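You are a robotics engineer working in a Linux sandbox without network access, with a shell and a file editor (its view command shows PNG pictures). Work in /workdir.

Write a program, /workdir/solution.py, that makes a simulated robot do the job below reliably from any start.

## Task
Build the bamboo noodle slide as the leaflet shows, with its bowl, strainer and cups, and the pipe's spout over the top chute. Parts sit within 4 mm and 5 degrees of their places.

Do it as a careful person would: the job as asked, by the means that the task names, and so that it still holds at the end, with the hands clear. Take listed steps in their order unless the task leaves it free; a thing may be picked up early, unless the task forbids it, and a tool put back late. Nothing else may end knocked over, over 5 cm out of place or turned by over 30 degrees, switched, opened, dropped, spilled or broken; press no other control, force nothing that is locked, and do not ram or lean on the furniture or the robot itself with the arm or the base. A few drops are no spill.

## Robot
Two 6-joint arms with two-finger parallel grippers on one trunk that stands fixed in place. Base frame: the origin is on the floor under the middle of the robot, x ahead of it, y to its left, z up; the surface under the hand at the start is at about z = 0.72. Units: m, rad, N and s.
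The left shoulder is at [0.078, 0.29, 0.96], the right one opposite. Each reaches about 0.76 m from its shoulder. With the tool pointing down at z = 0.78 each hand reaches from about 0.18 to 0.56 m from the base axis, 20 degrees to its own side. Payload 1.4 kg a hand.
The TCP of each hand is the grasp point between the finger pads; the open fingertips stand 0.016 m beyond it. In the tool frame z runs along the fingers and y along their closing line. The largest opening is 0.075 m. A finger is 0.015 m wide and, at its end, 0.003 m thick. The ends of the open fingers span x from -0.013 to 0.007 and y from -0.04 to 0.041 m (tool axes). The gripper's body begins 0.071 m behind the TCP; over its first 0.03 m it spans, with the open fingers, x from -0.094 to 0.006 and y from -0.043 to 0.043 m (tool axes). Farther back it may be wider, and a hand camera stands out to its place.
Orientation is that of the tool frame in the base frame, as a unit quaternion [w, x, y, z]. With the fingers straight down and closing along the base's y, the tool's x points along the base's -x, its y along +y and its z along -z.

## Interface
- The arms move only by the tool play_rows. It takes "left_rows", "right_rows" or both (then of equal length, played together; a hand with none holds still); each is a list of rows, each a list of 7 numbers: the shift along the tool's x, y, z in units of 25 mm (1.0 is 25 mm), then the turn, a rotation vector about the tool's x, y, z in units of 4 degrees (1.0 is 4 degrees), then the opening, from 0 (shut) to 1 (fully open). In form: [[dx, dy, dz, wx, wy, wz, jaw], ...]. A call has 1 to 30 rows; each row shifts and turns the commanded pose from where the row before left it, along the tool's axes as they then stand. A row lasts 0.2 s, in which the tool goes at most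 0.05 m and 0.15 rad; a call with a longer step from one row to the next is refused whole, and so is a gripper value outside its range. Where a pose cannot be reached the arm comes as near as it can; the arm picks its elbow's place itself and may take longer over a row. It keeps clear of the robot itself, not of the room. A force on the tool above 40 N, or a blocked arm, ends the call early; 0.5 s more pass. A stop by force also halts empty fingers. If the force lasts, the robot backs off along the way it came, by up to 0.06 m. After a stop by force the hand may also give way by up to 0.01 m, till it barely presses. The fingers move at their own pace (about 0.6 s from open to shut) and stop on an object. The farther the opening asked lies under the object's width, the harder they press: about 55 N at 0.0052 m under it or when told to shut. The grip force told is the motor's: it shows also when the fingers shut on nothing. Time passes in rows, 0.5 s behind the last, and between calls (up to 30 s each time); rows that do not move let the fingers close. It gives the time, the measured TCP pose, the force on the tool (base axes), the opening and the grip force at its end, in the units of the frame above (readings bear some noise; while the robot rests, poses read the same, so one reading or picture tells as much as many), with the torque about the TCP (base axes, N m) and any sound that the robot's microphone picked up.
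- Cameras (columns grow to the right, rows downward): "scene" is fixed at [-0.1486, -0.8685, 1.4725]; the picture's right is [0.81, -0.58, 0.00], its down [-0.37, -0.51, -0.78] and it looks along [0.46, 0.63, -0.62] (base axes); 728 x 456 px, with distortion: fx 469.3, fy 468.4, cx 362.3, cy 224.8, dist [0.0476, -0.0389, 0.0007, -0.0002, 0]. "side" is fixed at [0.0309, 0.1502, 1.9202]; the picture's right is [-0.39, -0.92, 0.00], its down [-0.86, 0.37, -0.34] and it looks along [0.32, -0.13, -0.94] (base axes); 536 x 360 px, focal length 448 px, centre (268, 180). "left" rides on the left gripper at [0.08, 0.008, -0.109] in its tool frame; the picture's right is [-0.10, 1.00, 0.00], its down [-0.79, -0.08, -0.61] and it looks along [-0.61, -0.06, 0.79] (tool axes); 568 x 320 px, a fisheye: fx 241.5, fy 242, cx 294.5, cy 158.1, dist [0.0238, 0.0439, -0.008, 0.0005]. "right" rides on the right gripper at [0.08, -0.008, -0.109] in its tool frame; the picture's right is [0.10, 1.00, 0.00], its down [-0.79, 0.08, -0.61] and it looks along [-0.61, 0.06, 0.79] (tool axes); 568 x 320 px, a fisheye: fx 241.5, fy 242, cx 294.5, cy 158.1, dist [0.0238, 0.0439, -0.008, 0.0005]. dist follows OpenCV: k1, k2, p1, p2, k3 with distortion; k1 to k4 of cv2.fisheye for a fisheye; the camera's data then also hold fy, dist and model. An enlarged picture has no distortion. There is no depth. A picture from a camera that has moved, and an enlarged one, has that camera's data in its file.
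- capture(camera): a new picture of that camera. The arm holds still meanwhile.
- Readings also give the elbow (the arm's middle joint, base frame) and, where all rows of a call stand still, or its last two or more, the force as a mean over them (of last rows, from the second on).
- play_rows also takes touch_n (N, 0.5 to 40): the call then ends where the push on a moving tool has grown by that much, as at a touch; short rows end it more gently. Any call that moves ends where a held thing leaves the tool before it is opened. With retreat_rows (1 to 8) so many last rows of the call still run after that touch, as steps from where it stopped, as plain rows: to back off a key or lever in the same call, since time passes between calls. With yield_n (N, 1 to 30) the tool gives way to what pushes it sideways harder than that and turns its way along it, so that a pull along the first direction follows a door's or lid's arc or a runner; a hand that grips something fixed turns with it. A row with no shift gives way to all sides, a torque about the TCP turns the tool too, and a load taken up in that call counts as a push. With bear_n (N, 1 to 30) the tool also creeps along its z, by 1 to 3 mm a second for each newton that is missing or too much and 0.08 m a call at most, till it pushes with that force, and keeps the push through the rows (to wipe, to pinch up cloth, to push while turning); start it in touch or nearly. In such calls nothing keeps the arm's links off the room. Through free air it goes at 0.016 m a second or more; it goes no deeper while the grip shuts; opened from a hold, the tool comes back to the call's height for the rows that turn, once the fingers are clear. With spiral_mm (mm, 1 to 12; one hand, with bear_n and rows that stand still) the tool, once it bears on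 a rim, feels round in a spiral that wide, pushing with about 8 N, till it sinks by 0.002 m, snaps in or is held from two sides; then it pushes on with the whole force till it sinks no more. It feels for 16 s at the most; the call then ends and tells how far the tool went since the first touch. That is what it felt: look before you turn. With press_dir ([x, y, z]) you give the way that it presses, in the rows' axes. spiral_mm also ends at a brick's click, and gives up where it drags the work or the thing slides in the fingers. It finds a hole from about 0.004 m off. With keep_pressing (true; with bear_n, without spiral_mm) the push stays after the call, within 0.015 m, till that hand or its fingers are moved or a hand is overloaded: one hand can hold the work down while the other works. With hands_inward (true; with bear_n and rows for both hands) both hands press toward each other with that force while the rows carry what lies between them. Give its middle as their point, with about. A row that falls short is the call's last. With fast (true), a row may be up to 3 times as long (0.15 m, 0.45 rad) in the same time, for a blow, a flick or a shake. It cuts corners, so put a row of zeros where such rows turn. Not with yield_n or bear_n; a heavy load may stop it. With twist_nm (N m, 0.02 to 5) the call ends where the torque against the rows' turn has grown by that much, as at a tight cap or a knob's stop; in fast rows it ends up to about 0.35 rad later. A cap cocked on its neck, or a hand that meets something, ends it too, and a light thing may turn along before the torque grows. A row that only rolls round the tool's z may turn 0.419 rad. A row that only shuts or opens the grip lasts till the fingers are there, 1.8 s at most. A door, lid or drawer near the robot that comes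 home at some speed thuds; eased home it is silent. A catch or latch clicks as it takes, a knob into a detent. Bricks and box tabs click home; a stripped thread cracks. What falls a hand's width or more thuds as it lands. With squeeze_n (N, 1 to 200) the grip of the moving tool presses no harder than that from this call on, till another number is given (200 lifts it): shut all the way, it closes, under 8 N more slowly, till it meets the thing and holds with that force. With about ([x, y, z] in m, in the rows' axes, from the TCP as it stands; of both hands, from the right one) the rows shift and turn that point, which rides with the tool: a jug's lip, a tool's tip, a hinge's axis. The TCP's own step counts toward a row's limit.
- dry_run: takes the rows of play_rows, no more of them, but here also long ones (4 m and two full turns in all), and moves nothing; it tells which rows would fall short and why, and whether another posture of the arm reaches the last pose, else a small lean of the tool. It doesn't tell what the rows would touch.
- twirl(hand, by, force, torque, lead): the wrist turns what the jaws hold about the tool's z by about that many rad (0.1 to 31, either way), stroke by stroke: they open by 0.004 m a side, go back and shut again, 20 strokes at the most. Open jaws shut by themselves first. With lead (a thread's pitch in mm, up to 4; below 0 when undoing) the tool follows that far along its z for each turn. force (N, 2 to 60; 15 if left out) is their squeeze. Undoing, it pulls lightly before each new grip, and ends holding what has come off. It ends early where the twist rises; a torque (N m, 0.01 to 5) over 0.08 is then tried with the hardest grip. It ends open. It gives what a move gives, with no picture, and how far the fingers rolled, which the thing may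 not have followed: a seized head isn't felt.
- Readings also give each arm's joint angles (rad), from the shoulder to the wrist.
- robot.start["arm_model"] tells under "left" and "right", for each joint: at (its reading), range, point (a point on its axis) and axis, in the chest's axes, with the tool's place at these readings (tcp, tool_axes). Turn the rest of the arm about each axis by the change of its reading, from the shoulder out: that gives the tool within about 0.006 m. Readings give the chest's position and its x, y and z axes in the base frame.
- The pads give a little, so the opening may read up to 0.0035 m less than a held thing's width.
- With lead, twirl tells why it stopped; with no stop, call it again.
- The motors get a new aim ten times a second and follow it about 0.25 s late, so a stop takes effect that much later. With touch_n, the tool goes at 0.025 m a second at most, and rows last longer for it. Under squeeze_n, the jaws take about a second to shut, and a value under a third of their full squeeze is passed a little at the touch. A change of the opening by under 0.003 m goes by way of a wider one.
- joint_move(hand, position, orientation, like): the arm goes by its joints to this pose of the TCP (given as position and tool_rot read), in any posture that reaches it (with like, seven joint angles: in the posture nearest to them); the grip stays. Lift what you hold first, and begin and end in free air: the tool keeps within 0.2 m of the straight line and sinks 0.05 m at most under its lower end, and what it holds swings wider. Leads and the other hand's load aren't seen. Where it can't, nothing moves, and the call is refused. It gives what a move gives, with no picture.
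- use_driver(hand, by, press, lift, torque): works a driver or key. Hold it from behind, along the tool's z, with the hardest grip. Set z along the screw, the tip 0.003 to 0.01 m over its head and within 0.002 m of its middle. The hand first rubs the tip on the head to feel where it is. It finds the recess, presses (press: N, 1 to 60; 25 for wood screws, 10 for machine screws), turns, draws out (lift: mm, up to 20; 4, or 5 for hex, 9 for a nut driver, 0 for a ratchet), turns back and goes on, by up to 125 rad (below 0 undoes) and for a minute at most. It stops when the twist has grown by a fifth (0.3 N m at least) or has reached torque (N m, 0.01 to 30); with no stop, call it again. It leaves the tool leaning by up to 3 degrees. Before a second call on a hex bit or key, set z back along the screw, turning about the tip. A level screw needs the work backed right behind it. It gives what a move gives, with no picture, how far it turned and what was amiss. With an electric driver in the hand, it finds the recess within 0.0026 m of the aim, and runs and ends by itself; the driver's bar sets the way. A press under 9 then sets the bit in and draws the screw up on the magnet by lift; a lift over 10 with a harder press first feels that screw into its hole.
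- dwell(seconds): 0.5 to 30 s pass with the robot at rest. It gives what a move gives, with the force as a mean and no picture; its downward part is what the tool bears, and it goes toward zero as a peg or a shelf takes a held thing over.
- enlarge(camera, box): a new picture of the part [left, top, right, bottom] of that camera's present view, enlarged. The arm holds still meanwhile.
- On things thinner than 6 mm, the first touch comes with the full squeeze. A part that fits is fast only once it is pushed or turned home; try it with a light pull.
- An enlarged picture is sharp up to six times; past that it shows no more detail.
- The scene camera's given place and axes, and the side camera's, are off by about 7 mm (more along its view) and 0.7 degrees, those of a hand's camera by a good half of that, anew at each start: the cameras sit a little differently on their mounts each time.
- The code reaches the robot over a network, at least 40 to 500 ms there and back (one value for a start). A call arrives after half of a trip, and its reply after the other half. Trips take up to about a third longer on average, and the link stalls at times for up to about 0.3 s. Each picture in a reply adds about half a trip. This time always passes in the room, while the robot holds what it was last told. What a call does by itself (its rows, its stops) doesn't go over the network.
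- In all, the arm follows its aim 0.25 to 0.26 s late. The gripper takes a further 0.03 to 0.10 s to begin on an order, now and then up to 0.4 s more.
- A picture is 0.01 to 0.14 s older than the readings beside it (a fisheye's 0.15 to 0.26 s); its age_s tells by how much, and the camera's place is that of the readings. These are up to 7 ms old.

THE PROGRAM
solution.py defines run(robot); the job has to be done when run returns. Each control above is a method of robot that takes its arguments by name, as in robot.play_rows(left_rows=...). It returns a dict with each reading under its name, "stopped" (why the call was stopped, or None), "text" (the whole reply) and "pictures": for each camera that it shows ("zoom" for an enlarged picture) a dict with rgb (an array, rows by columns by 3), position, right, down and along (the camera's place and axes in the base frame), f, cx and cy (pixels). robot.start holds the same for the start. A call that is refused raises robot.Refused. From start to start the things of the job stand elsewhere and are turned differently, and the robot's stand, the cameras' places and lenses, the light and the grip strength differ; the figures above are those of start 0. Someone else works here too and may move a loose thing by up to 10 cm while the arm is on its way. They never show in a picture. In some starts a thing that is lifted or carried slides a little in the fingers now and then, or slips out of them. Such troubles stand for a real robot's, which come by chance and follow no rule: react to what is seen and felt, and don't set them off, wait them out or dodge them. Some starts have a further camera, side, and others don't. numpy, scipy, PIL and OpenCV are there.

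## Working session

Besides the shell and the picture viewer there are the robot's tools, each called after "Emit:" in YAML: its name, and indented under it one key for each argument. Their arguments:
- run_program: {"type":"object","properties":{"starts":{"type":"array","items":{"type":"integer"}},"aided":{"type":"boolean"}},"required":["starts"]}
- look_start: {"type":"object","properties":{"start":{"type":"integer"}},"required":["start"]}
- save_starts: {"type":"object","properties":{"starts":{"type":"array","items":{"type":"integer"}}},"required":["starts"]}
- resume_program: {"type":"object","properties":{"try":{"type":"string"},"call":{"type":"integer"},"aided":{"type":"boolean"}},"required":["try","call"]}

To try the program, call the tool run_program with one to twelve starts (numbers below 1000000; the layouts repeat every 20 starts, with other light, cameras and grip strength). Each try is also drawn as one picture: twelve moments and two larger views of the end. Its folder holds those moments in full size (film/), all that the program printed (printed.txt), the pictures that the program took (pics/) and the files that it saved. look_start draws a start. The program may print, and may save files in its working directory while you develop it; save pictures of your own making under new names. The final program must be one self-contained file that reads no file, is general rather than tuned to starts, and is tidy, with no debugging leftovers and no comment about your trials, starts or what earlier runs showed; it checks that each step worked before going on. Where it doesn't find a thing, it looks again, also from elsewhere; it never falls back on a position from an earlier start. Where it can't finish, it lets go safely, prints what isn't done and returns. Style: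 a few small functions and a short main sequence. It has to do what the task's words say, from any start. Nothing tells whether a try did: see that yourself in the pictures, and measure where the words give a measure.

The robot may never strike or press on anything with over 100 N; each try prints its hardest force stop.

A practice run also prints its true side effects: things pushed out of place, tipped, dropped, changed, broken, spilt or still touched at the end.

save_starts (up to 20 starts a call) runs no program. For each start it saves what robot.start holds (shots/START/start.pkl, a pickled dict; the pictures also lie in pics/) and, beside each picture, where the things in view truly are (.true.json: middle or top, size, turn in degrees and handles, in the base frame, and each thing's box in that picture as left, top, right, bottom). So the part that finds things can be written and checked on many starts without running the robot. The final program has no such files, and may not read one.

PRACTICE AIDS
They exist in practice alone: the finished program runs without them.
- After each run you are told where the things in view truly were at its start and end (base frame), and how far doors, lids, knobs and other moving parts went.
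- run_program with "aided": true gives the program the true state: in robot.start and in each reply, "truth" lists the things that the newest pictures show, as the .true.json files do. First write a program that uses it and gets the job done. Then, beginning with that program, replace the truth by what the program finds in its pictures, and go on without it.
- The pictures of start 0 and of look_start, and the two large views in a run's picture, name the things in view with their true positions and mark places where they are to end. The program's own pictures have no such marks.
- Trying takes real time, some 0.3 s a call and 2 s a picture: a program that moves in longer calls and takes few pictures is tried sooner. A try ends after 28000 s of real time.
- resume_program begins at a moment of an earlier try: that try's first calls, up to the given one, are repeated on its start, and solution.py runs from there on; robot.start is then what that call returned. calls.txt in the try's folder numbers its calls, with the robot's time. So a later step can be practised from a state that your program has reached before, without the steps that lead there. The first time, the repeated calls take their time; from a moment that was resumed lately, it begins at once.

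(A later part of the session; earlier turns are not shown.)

```bash
cd /tmp/f2; grep -v " see " notes.txt | grep -v -E "slid|in hand|gap|sought" | awk 'NR>=20' | cut -c1-110 | head -120
```

```text
89 156s ran up cup [4.5 4.5 19.6 | 1.0 -0.8 0.0]
90 159s lowered cup [7.2 8.9 3.7 | 1.9 -1.3 0.0] [0 0 0]
92 166s stirred cup [1.7 3.5 1.7 | 0.8 -0.3 0.0] [0 0 0]
93 166s seen down cup [-0.4 2.1 0.5 | 0.5 -0.2 -0.0]
96 170s released cup [-0.6 1.8 0.6 | -0.1 0.0 -0.0]
100 170s move bowl right 1.43 [-21.5 40.3 37.9 | 165.9 44.2 -0.3] True
107 187s at grasp [1.5 0.4 -1.9 | -0.2 0.1 -0.3]
117 202s ran up bowl [-1.4 6.0 21.5 | 1.1 0.3 -0.0]
119 206s ran up bowl [-0.1 5.5 17.7 | 1.0 0.2 -0.0]
121 209s ran up bowl [-0.9 5.4 18.0 | 1.0 0.3 0.0]
123 212s ran up bowl [-1.1 5.7 18.6 | 1.1 0.2 0.0]
125 215s ran up bowl [-1.1 5.7 18.8 | 1.1 0.3 0.0]
127 218s ran up bowl [-1.2 4.8 17.6 | 1.0 0.3 -0.0]
128 221s lowered bowl [-0.2 10.1 2.3 | 1.9 0.1 0.0] [0 0 0]
130 228s stirred bowl [-1.2 1.2 0.7 | 0.5 0.2 -0.0] [0 0 0]
131 228s seen down bowl [-0.5 0.9 0.6 | 0.5 0.2 -0.0]
134 232s released bowl [-0.5 0.9 0.4 | -0.0 0.1 0.0]
138 232s move strainer right 4.02 [0.1 -45.5 40.5 | 0.0 -179.8 -6.3] True
144 242s at grasp [-1.8 -1.4 -1.3 | 0.3 -0.4 -0.0]
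153 254s ran up strainer [-0.7 2.5 21.5 | 0.5 0.2 -0.0]
155 258s ran up strainer [0.0 0.7 17.5 | 0.2 -0.0 0.0]
156 260s lowered strainer [0.4 2.8 3.7 | 0.5 -0.1 0.0] [0 0 0]
157 260s seen down strainer [0.7 2.2 3.5 | 0.5 -0.2 -0.0]
162 264s SETBACK the strainer does not sit right
166 264s move strainer right 6.17 [32.9 31.5 40.4 | 164.6 -68.6 -11.3] True
172 275s at grasp [-1.5 -1.6 -2.1 | 0.3 -0.4 -0.0]
181 287s ran up strainer [-0.2 3.5 22.2 | 0.7 -0.1 0.0]
183 290s ran up strainer [-0.2 2.3 18.1 | 0.4 -0.1 -0.0]
184 293s lowered strainer [-0.2 4.1 4.1 | 0.8 -0.1 0.0] [0 0 0]
185 293s seen down strainer [-0.1 3.1 3.9 | 0.7 -0.1 -0.0]
190 297s SETBACK the strainer does not sit right
194 297s move strainer right 5.49 [-0.0 45.5 40.5 | -0.0 179.2 -6.3] True
200 309s at grasp [0.0 1.0 -2.5 | -0.3 -0.2 0.0]
210 326s ran up strainer [-1.1 2.7 22.1 | 0.6 -0.1 -0.0]
212 329s ran up strainer [0.1 2.0 18.4 | 0.4 0.0 0.0]
213 332s lowered strainer [-0.3 4.5 4.0 | 0.8 0.1 -0.0] [0 0 0]
216 332s seen down strainer [-0.1 4.8 4.0 | 1.0 0.2 -0.0]
222 338s ran up strainer [-0.4 1.7 20.9 | 0.3 -0.2 0.0]
223 341s lowered strainer [-1.1 3.8 4.2 | 0.8 -0.1 0.0] [0 0 0]
226 341s seen down strainer [-1.9 3.8 4.0 | 0.7 -0.2 0.0]
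232 347s ran up strainer [-1.6 3.1 21.4 | 0.6 -0.2 -0.0]
234 351s ran up strainer [0.3 3.2 18.8 | 0.6 -0.0 -0.0]
236 354s ran up strainer [-0.4 2.3 17.9 | 0.4 0.1 0.0]
237 357s lowered strainer [-0.9 4.4 3.9 | 0.8 0.2 -0.0] [0 0 0]
240 357s seen down strainer [-0.3 4.6 4.0 | 0.9 -0.0 0.0]
246 363s ran up strainer [-0.6 2.2 21.8 | 0.6 -0.2 0.0]
248 366s ran up strainer [-0.3 3.2 18.2 | 0.6 0.1 0.0]
250 369s ran up strainer [-0.8 1.4 18.1 | 0.3 0.1 0.0]
251 372s lowered strainer [-1.6 4.2 4.0 | 0.8 0.2 -0.0] [0 0 0]
254 372s seen down strainer [-1.7 4.8 4.3 | 1.0 0.2 0.0]
255 375s SETBACK the strainer does not go into its seat
263 395s set strainer [-1.2 -0.7 -2.1 | -0.1 0.2 0.0] [0 0 0]
266 399s released strainer [-0.9 -0.7 -1.4 | -0.6 -0.1 -0.0]
270 399s move strainer right 4.03 [-44.0 -11.7 40.5 | -140.3 107.7 -3.9] True
276 407s at grasp [-0.0 2.3 -2.8 | -0.5 0.2 0.3]
286 425s ran up strainer [-1.9 4.4 22.1 | 0.8 0.1 0.0]
288 428s ran up strainer [-1.3 3.4 18.6 | 0.6 0.1 0.0]
290 431s ran up strainer [-1.0 4.6 19.5 | 0.8 0.1 0.0]
292 434s ran up strainer [-0.5 3.7 18.5 | 0.7 0.1 0.0]
294 438s ran up strainer [0.3 2.3 18.1 | 0.4 0.0 -0.0]
295 440s lowered strainer [-0.1 3.7 3.3 | 0.7 0.0 0.0] [0 0 0]
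296 440s seen down strainer [-0.7 2.8 3.1 | 0.6 0.2 0.0]
301 444s released strainer [-1.0 2.9 2.9 | -0.1 0.0 -0.0]
305 444s move red right 1.49 [1.2 1.3 41.5 | 160.5 72.3 -12.2] True
312 460s at grasp [0.4 1.2 -1.6 | -0.2 0.1 -0.0]
320 474s ran up red [-1.1 2.6 30.6 | 0.5 0.3 -0.0]
322 477s ran up red [-2.2 2.5 27.6 | 0.5 0.4 0.0]
324 480s ran up red [-1.9 3.0 28.1 | 0.7 0.3 -0.0]
326 484s ran up red [-2.1 2.1 27.9 | 0.5 0.3 -0.0]
327 487s lowered red [-4.0 5.0 0.3 | 1.1 0.6 -0.0] [0 0 0]
329 487s seen down red [-4.0 4.3 0.3 | 0.8 0.5 0.0]
334 494s ran up red [-1.4 2.0 30.2 | 0.3 0.3 0.0]
336 497s ran up red [-2.6 3.5 28.5 | 0.7 0.5 0.0]
338 500s ran up red [-2.0 2.2 27.6 | 0.5 0.3 -0.0]
340 503s ran up red [-2.6 0.9 27.1 | 0.2 0.4 -0.0]
341 507s lowered red [-4.6 4.3 1.5 | 0.9 0.8 -0.0] [0 0 0]
343 507s seen down red [-4.6 3.7 0.7 | 0.6 0.7 0.0]
348 514s ran up red [-1.3 3.4 31.1 | 0.6 0.4 -0.0]
350 517s ran up red [-1.4 3.1 27.9 | 0.6 0.3 0.0]
352 520s ran up red [-0.2 0.5 26.5 | 0.1 0.1 0.0]
353 524s lowered red [-2.9 4.9 3.1 | 1.1 0.6 -0.0] [0 0 0]
355 531s stirred red [0.4 -1.1 -3.8 | -0.1 -0.0 0.0] [0 0 0]
356 531s seen down red [0.6 -1.4 -4.3 | -0.1 -0.4 -0.0]
359 535s released red [0.0 -1.4 -1.6 | 1.1 -1.1 -0.0]
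363 535s move red left 2.03 [2.3 5.1 39.5 | 122.2 79.9 -52.4] True
374 557s at grasp [-5.1 2.6 -2.2 | -0.4 -0.5 0.6]
377 561s SETBACK the left arm has no free way
384 578s set red [1.1 -4.2 0.9 | -0.7 -0.1 -0.0] [0 0 0]
387 581s released red [0.3 -0.9 0.9 | 0.1 0.3 0.0]
391 581s move red left 2.08 [3.4 2.2 37.9 | 152.3 44.6 -57.2] True
399 593s at grasp [-2.5 3.4 -2.6 | -0.5 -0.1 0.5]
407 606s ran up red [4.9 3.7 35.6 | 0.3 -0.7 0.0]
409 610s ran up red [6.5 2.7 34.6 | 0.8 -1.4 0.0]
411 613s ran up red [5.9 2.4 34.2 | 0.8 -1.3 -0.0]
413 617s ran up red [5.6 3.0 33.6 | 0.7 -1.3 -0.0]
415 620s ran up red [5.0 3.3 33.8 | 0.8 -1.2 0.0]
417 624s ran up red [5.6 3.8 33.0 | 0.9 -1.2 -0.0]
418 628s lowered red [11.5 7.9 7.9 | 1.8 -2.5 0.0] [0 0 0]
420 635s stirred red [3.0 2.5 -0.9 | 0.4 -0.6 -0.0] [0 0 0]
421 635s seen down red [2.8 1.5 -2.5 | 0.2 -0.6 -0.0]
424 639s released red [0.3 0.1 -1.2 | -0.0 0.2 -0.0]
428 639s move chute right 1.67 [0.1 -0.1 45.3 | 165.7 -1.7 -57.9] True
439 661s at grasp [-2.5 2.1 -1.9 | -0.3 -0.3 0.2]
449 678s ran up chute [-2.5 2.2 26.9 | 0.7 0.4 -0.0]
451 681s ran up chute [-0.7 3.0 22.9 | 0.6 0.3 0.1]
453 684s ran up chute [-2.2 4.3 24.2 | 0.9 0.5 0.1]
455 687s ran up chute [-2.0 2.2 23.5 | 0.5 0.4 0.2]
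457 691s ran up chute [-1.1 2.9 22.9 | 0.6 0.3 -0.0]
458 694s lowered chute [-1.7 5.4 1.0 | 1.2 0.4 -0.1] [0 0 0]
461 694s seen down chute [-1.6 5.1 1.2 | 1.0 0.4 -0.1]
467 700s ran up chute [-1.3 1.3 25.9 | 0.3 0.4 -0.2]
468 705s lowered chute [-2.0 4.4 0.1 | 0.9 0.4 -0.1] [0 0 0]
471 705s seen down chute [-2.6 4.1 0.4 | 0.9 0.4 0.1]
477 711s ran up chute [-1.1 2.9 26.5 | 0.6 0.4 -0.2]
479 715s ran up chute [-2.1 4.2 24.1 | 0.9 0.5 0.1]
481 718s ran up chute [-1.8 2.5 22.7 | 0.6 0.3 0.2]
483 721s ran up chute [-1.8 2.5 23.2 | 0.6 0.4 0.2]
485 724s ran up chute [-1.3 3.8 23.5 | 0.8 0.3 0.0]
487 727s ran up chute [-1.4 1.0 23.3 | 0.3 0.3 -0.0]
488 730s lowered chute [-1.9 3.4 0.4 | 0.8 0.3 -0.1] [0 0 0]
```

```bash
cd /workdir; wc -l src/*.py; ls runs dev
```

```text
  111 src/p1_geom.py
   60 src/p2_mesh.py
  160 src/p3_shapes.py
  192 src/p4_view.py
   64 src/p5_belief.py
  188 src/p6_arm.py
   74 src/p7_bench.py
  102 src/p8_route.py
  191 src/p9_find.py
   95 src/pa_survey.py
  159 src/pb_plan.py
  207 src/pc_hand.py
  132 src/pd_job.py
 1735 total
dev:
again.py
ba.py
build.sh
cal0.pkl
cal1.pkl
cam.py
drift.py
dv.py
ed.py
exp1.py
exp2.py
exp3.py
fake.py
fake0.py
fit1.pkl
fitshapes.py
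found_0.pkl
found_4.pkl
fr.py
fs2.py
fs3.py
fs4.py
kin.py
leads.py
m_exp4.py
m_full.py
m_survey.py
mont.py
p1_geom.py
p2_mesh.py
p3_shapes.py
p4_view.py
plot.py
rec.py
rect.py
rp.py
showlog.py
steps4.pkl
sum.sh
sv.py
t1.py
t10.py
t11.py
t12.py
t13.py
t14.py
t15.py
t16.py
t17.py
t18.py
t19.py
t2.py
t20.py
t21.py
t22.py
t23.py
t24.py
t25.py
t26.py
t27.py
t28.py
t29.py
t3.py
t30.py
t31.py
t32.py
t33.py
t34.py
t35.py
t36.py
t37.py
t38.py
t39.py
t3b.py
t4.py
t40.py
t41.py
t42.py
t5.py
t6.py
t7.py
t8.py
t9.py
truth.py
vp.pkl
vpstart.pkl

runs:
002_start0
003_start0
004_start0
005_start0
006_start4
007_start0
007_start6
008_start0
008_start6
009_start0
009_start4
010_start1
011_start2
012_start1
013_start2
013_start3
014_start23
014_start24
014_start34
014_start35
```

```bash
cd /workdir; cat src/p6_arm.py; cat dev/fake.py
```

```text
# ---------------------------------------------------------------- the arms

ROW_UNITS = np.repeat([0.025, np.radians(4)], 3)
FULL_GAP = 0.075
# The arm's weights, as link, place on it and kg; and those of the parts.
MASSES = [(1, (0, 0, 0.13), 0.9), (2, (-0.05, 0, 0.12), 0.9), (3, (0, 0, 0.05), 0.45), (4, (0, 0, 0), 0.35), (5, (-0.03, 0, -0.1), 0.9)]
PAYLOADS = collections.defaultdict(lambda: 0.06, bowl=0.12, strainer=0.02)
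# A joint gives way by this much for each N m that its motor does not know of.
SOFTNESS = np.array([12.5, 12.5, 12.5, 75, 75, 75]) / 1000
# It moves once its command leads it by the first row, and by the second for each N m that it bears.
FRICTION = np.array([[6.7, 4.9, 1.7, 11.5, 11, 11.1], [0, 2.05, 2.6, 5.6, 15.7, 9.7]]) / 1000
# Its link then trails the reading by about this much, give or take some play.
BACKLASH = np.array([3, 1.5, 0.7, 1, 1.3, 2]) / 1000
PLAY = np.array([1.5, 1.5, 2, 4, 3.5, 6]) / 1000
# A joint sticks unless it moves this far.
RUN_UP = np.array([13, 14, 14, 14, 26, 15]) / 1000


class Setback(Exception):
    """A step did not work out; it may be tried again."""


def row_lengths(hand, path):
    """How much of the longest allowed row each step of a path of joint angles takes."""
    frames = forward(hand, path)
    steps = unframe(inv(frames[:-1]) @ frames[1:])
    return np.maximum(norm(steps[:, :3], axis=1) / 0.05, norm(steps[:, 3:], axis=1) / 0.15)


def along(path, lengths, marks):
    ends = np.r_[0, np.cumsum(lengths + 1e-9)]
    return np.stack([np.interp(marks, ends, joint) for joint in np.transpose(path)], -1)


def weight_torques(hand, q, masses):
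    frames = links(hand, q + np.eye(7, 6, -1) * 1e-4)
    energy = sum(9.81 * mass * frames[link][:, 2] @ (*place, 1) for link, place, mass in masses)
    return (energy[0] - energy[1:]) / 1e-4


class Arm:
    """Moves an arm by where its links truly are, which the filter learns from the pictures."""

    def __init__(self, robot, belief, hand):
        self.robot, self.belief, self.hand, self.held, self.origin = robot, belief, hand, None, None
        self.offsets, self.play = belief.add([0.015, 0.025, 0.025, 0.045, 0.035, 0.035]), belief.add(PLAY)
        self.backlash, self.stand = belief.add(0.2 * BACKLASH + 0.001), belief.add(spread_of(10, 6, 0.6, 0.6))
        self.shoulder, self.opening = shift(0.06, 0.3 * SIDE[hand], 0.96), FULL_GAP
        self.sense, self.flank, self.reading = *np.zeros((2, 6)), np.delete(robot.start[hand + "_joint angles"], 2)
        self.read(robot.start)
        self.command = inverse(hand, self.told)
        self.mount = inv(self.told) @ camera_frame(robot.start["pictures"][hand])

    def read(self, reply):
        self.gap, self.force = reply[self.hand + "_finger_gap"], np.array(reply[self.hand + "_contact_force"])
        self.told = shift(*reply[self.hand + "_position"])
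        self.told[:3, :3] = Rotation.from_quat(np.roll(reply[self.hand + "_tool_rot"], -1)).as_matrix()
        self.moved_to(np.delete(reply[self.hand + "_joint angles"], 2))

    def moved_to(self, reading):
        self.flank, self.reading = np.clip(self.flank + (reading - self.reading) / 0.003, -1, 1), reading

    def seen_from(self, camera):
        """Reads the joints off the place told for the hand's camera, which is finer than their own readings."""
        reading = inverse(self.hand, camera @ inv(self.mount))
        if np.isfinite(reading).all():
            self.moved_to(reading)

    def error(self, x, flank):
        """What a link's true angle has beyond its reading."""
        return x[..., self.offsets] + x[..., self.play] - (BACKLASH + x[..., self.backlash]) * flank

    def joints(self, x=None):
        return self.reading + self.error(self.belief.x if x is None else x, self.flank)

    def base(self, x=None):
        return self.shoulder @ frame((self.belief.x if x is None else x)[..., self.stand]) @ inv(self.shoulder)

    def at(self, x):
        return self.base(x) @ forward(self.hand, self.joints(x))

    @property
    def pose(self):
        return self.at(self.belief.x)

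    @property
    def mesh(self):
        return hand_mesh(round(self.gap * 2000) / 2)

    def limbs(self):
        frames = self.base() @ np.array(links(self.hand, self.joints()))
        return [Solid(mesh, frames[link]) for link, mesh in LIMB_MESHES]

    def solve(self, poses):
        return inverse(self.hand, inv(self.base()) @ poses)

    def slack(self, q):
        """How far true joint angles keep from the joints' ends, and from a stretched elbow."""
        q = q - self.belief.x[self.offsets]
        room = (np.minimum(q - JOINT_LOW, JOINT_HIGH - q) - [0, 0, 0.35, 0, 0.3, 0]) * [1, 1, 0.5, 1, 1, 1]
        return np.nan_to_num(room.min(-1), nan=-1)

    def send(self, commands):
        """Plays commanded joint angles, one set a row, in more rows where a step is too long."""
        path = [self.command]
        for command in np.clip(commands, JOINT_LOW + 0.005, JOINT_HIGH - 0.005):
            pieces = int(row_lengths(self.hand, [path[-1], command])[0] / 0.93) + 1
            path += list(np.linspace(path[-1], command, pieces + 1)[1:])
        frames = forward(self.hand, path)
        rows = np.c_[unframe(inv(frames[:-1]) @ frames[1:]) / ROW_UNITS, np.full(len(path) - 1, self.opening / FULL_GAP)]
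        keep = np.exp(-np.ptp(path, axis=0).max() / 0.3) * 0.95
        self.belief.loosen(self.play, PLAY * np.sqrt(1 - keep ** 2), keep)
        for first in range(0, len(rows), 30):
            reply = self.robot.play_rows(**{self.hand + "_rows": rows[first:first + 30].tolist()})
            self.command = path[min(first + 30, len(rows))]
            self.read(reply)
            trouble = reply["stopped"] or next((key for key in reply if "out of reach" in key), None)
            if trouble:
                self.sense = np.zeros(6)
                self.reset(self.reading)
                raise Setback(f"the {self.hand} arm was stopped: {trouble}")

    def reset(self, command):
        """Tells the arm a command outright: rows only add to it, so it drifts, and after a stop it is unknown."""
        self.command, T = command, forward(self.hand, command)
        quaternion = np.roll(Rotation.from_matrix(T[:3, :3]).as_quat(), 1)
        with contextlib.suppress(self.robot.Refused):
            self.read(self.robot.joint_move(hand=self.hand, position=T[:3, 3].tolist(), orientation=quaternion.tolist(),
                                            like=np.insert(command, 2, 0).tolist()))

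    def lead(self, q, sense):
        """How far the commands have to be ahead of joints that move in these senses."""
        own, load = weight_torques(self.hand, q, MASSES), 0
        if self.held:
            centre = apply(inv(self.pose) @ self.held.pose, self.held.mesh.centre).mean(0)
            load = weight_torques(self.hand, q, [(5, centre, PAYLOADS[self.held.kind])])
        return sense * (FRICTION[0] + FRICTION[1] * np.abs(own)) - SOFTNESS * (0.032 * own + load)

    def follow(self, path, idle=None):
        """Takes the links through these true angles, one set a row. Joints that stay, or end idle, rest on their friction."""
        steps, commands, run = np.diff([self.joints(), *path], axis=0), [], np.zeros(6)
        moving = np.abs(steps).sum(0) > 0.004
        for q, step in zip(path, steps):
            self.sense = np.clip(self.sense + step / 0.0015, -1, 1) * moving
            run = run * (run * self.sense > 0) + step
            reading = np.where(moving, q - self.error(self.belief.x, self.sense), self.reading)
            commands.append(reading + self.lead(q, self.sense))
        if idle is not None:
            self.sense[idle] = 0
            commands.append(reading + self.lead(q, self.sense))
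        self.send(commands)
        self.flank = np.where(np.abs(run) > 0.012, np.sign(run), self.flank)

    def travel(self, corners, pace=0.8):
        """Goes through some sets of joint angles, starting and ending gently."""
        corners = [self.joints(), *corners]
        path = np.concatenate([np.linspace(a, b, 16) for a, b in zip(corners, corners[1:])])
        lengths = np.maximum(row_lengths(self.hand, path), np.abs(np.diff(path, axis=0)).max(1) / 0.15)
        speeds = np.arange(1, 200)
        speeds = next(v for v in (np.minimum(np.minimum(speeds[:n], speeds[:n][::-1] - 0.6) / 4, 1) * pace for n in speeds)
                      if v.sum() >= lengths.sum())
        self.follow(along(path, lengths, np.r_[np.cumsum(speeds) / speeds.sum(), 1] * lengths.sum()))

    def reach(self, poses):
        path = self.solve(poses)
        if self.slack(path).min() < min(-0.03, self.slack(self.joints()) - 0.02):
            raise Setback(f"the {self.hand} arm does not reach there")
        return path

    def straight(self, goal, step):
        """Joint angles along the straight way to a pose, in rows no longer than step that end gently."""
        way = unframe(inv(self.pose) @ goal)
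        rows = int(max(norm(way[:3]), 0.15 * norm(way[3:])) / step) + 1
        return self.reach(self.pose @ frame(np.r_[np.arange(1, rows), rows - 0.4, rows - 0.1, rows][:, None] / rows * way))

    def glide(self, goal, step=0.006):
        self.follow(self.straight(goal, step))

    def run_up(self, goal, side):
        """Comes to rest at a pose nearby in free air, from that side, with the joints that go on from there about to move."""
        end, start = self.reach(np.array([goal, shift(*0.01 * side) @ goal]))
        way = np.where(start < end - 0.0014, -1, 1) * np.maximum(np.abs(start - end), RUN_UP)
        first = self.straight(self.base() @ forward(self.hand, end + way), 0.012)
        self.follow([*first, *(end + np.outer([0.8, 0.6, 0.42, 0.26, 0.13, 0.04, 0], way))], np.abs(start - end) < 0.0014)

    def grip(self, opening):
        self.opening = float(np.clip(opening, 0, FULL_GAP))
        self.send([self.command])
"""kinematic stand-in for the robot, for offline logic tests"""
from t9 import *
class Fake:
    class Refused(Exception): pass
    def __init__(s,n,seed=0):
        s.rng=g=np.random.default_rng(n+seed); s.start=st=Dummy(n).start; s.time=0; s.calls=0; s.pics=0; s.events=[]
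        s.parts=[[k,T] for k,T in true_poses(things(n))]; B=[T for k,T in s.parts if k=='base'][0]
        s.parts.append(['leaflet',shift(B[0,3]+.17+g.uniform(0,.04),B[1,3]+g.uniform(-.05,.1),TABLE)@turn(2,-np.pi/2)])
        s.A={}
        for h in SIDE:
            T=np.eye(4); T[:3,3]=st[h+'_position']; T[:3,:3]=Rotation.from_quat(np.roll(st[h+'_tool_rot'],-1)).as_matrix(); q=inverse(h,T); S=shift(.06,.3*SIDE[h],.96)
            s.A[h]=dict(cmd=T,q=q,c=q.copy(),off=g.normal(0,1,6)*[.008,.015,.015,.035,.025,.025],base=S@frame(g.normal(0,1,6)*spread_of(7,4,.4,.4))@inv(S),nominal=inv(T)@camera_frame(st['pictures'][h]),mount=inv(T)@camera_frame(st['pictures'][h])@frame(g.normal(0,1,6)*spread_of(2,2,.3,.3)),
                dead=g.uniform(.9,1.1,(2,6)),link=q.copy(),gap=.075,held=None,play=np.zeros(6))
        s.fixed={c:camera_frame(p)@frame(g.normal(0,1,6)*spread_of(5,5,.4,.4)) for c,p in st['pictures'].items() if c not in SIDE}
        s.start=dict(st,pictures={c:s.capture(c)['pictures'][c] for c in st['pictures']})
    def frames(s,h):
        a=s.A[h]; return a['base']@np.array(links(h,a['link']+a['off']+a['play']))
    def reply(s):
        r=dict(stopped=None,time=s.time,text='')
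        for h,a in s.A.items():
            T=forward(h,a['q']); r.update({h+'_position':T[:3,3].round(4),h+'_tool_rot':np.roll(Rotation.from_matrix(T[:3,:3]).as_quat(),1).round(3),h+'_joint angles':np.insert(a['q'],2,0).round(3),h+'_finger_gap':a['gap'],h+'_contact_force':[0,0,0],h+'_grip_force':0})
        return r
    def jaws(s,h,gap):
        a=s.A[h]; T=s.frames(h)[5]
        if a['held'] is not None:
            if gap<=a['gap']: return
            p=a['held'][0]; a['held']=None; s.events.append(('release',p[0],h,p[1][:3,3].round(4),round(float(np.degrees(np.arccos(min(p[1][2,2],1)))),1)))
            if p[1][2,2]>.99: p[1]=shift(*p[1][:3,3])@turn(2,yaw_of(p[1]))
        elif gap<a['gap']:
            for p in s.parts:
                P=apply(inv(T)@p[1],MESHES[p[0]].cloud(.002)); P=P[(abs(P[:,1])<a['gap']/2+.001)&(P[:,2]<.016)&(P[:,2]>-.012)&(P[:,0]<.006)&(P[:,0]>-.015)]
                if len(P) and np.ptp(P[:,1])>gap:
                    a['gap']=float(np.ptp(P[:,1])); mid=(P[:,1].max()+P[:,1].min())/2
                    a['held']=(p,shift(0,-mid,0)@inv(T)@p[1]); s.events.append(('grasp',p[0],h,round(mid*1e3,1),round(a['gap']*1e3,1))); return
        a['gap']=gap
    def play_rows(s,left_rows=None,right_rows=None,**k):
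        h,rows=('left',left_rows) if left_rows is not None else ('right',right_rows); a=s.A[h]; s.calls+=1; s.time+=.7+.2*len(rows); assert len(rows)<=30; worst=(9,)
        for r in np.array(rows):
            d=r[:6]*ROW_UNITS; assert norm(d[:3])<=.05 and norm(d[3:])<=.15
            a['cmd']=a['cmd']@frame(d); a['c']=inverse(h,a['cmd']); assert (a['c']>JOINT_LOW).all() and (a['c']<JOINT_HIGH).all(),a['c']
            dd=a["dead"]*s.rng.uniform(.9,1.1,6)*(FRICTION[0]+FRICTION[1]*abs(weight_torques(h,a["q"],MASSES))); q=np.where((a['c']-a['q']>dd[0]+.002)|(a['q']-a['c']>dd[1]+.002),np.clip(a['q'],a['c']-dd[0],a['c']+dd[1]),a['q']); a['link']=np.clip(a['link'],q-BACKLASH,q+BACKLASH); m=np.exp(-abs(q-a['q']).max()/.2); a['play']=m*a['play']+np.sqrt(1-m*m)*s.rng.normal(0,.6,6)*PLAY; a['q']=q
            s.jaws(h,r[6]*.075); F=s.frames(h)
            if a['held'] is not None: a['held'][0][1]=F[5]@a['held'][1]
            G=[*LIMB_BALLS,(5,hand_balls(round(a['gap']*1e3)))]; C=np.concatenate([apply(F[l],b[:,:3]) for l,b in G]); R=np.concatenate([b[:,3] for l,b in G])
            for p in s.parts:
                if a['held'] is None or p is not a['held'][0]:
                    near=C[norm(C-p[1][:3,3],axis=1)<.4]
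                    if len(near): worst=min(worst,((TREES[p[0]].query(apply(inv(p[1]),C),distance_upper_bound=.05)[0]-R).min(),p[0]))
            worst=min(worst,((C[:,2]-R).min()-TABLE,'table'))
        if worst[0]<0.0005: s.events.append(('TOUCH',h,worst[1],round(worst[0]*1e3,1)))
        return s.reply()
    def joint_move(s,hand,position,orientation,like):
        T=shift(*position); T[:3,:3]=Rotation.from_quat(np.roll(orientation,-1)).as_matrix(); s.A[hand]['cmd']=T; return s.reply()
    def render(s,c,p):
        s.pics+=1; s.time+=.2; pose=s.fixed[c] if c in s.fixed else s.frames(c)[5]@s.A[c]['mount']; bl=[]
        for h in SIDE: F=s.frames(h); bl+=[Solid(hand_mesh(round(s.A[h]['gap']*2000)/2),F[5])]+[Solid(m,F[l]) for l,m in LIMB_MESHES]
        big=dict(p,rgb=np.zeros((p['rgb'].shape[0]*2,p['rgb'].shape[1]*2,3),'u1'),f=p['f']*2,fy=p.get('fy',p['f'])*2,cx=p['cx']*2+.5,cy=p['cy']*2+.5)
        sk=Sketch(View(big,pose,bl),[Solid(MESHES[k],T) for k,T in s.parts]); im=cv2.resize(sk.colour.astype('f4')[sk.faces],None,fx=.5,fy=.5,interpolation=cv2.INTER_AREA)
        if c in SIDE: C=forward(c,s.A[c]['q'])@s.A[c]['nominal']; p=dict(p,position=C[:3,3],right=C[:3,0],down=C[:3,1],along=C[:3,2])
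        return dict(p,rgb=np.clip(im*[.8,.9,1]+s.rng.normal(0,2,im.shape),0,255).astype('u1'))
    def capture(s,camera): return dict(pictures={camera:s.render(camera,s.start['pictures'][camera])})
    def enlarge(s,camera,box):
        p=s.start['pictures'][camera]; b=np.array(box).reshape(2,2); u=(b-[p['cx'],p['cy']])/p['f']; size=np.array(p['rgb'].shape[1::-1])
        if camera in SIDE:
            size=np.array([568,568]); m=u.mean(0); r=norm(m); k=np.tan(min(r,1.1))/max(r,1e-6); u=m*k+(u-m)*k*k
        f=(size/np.ptp(u,axis=0)).min(); c=size/2-u.mean(0)*f
        return dict(pictures=dict(zoom=s.render(camera,dict({k:p[k] for k in('position','right','down','along')},rgb=np.zeros((size[1],size[0],3)),f=f,cx=c[0],cy=c[1]))))
TREES={k:cKDTree(m.cloud(.002)) for k,m in MESHES.items()}
```

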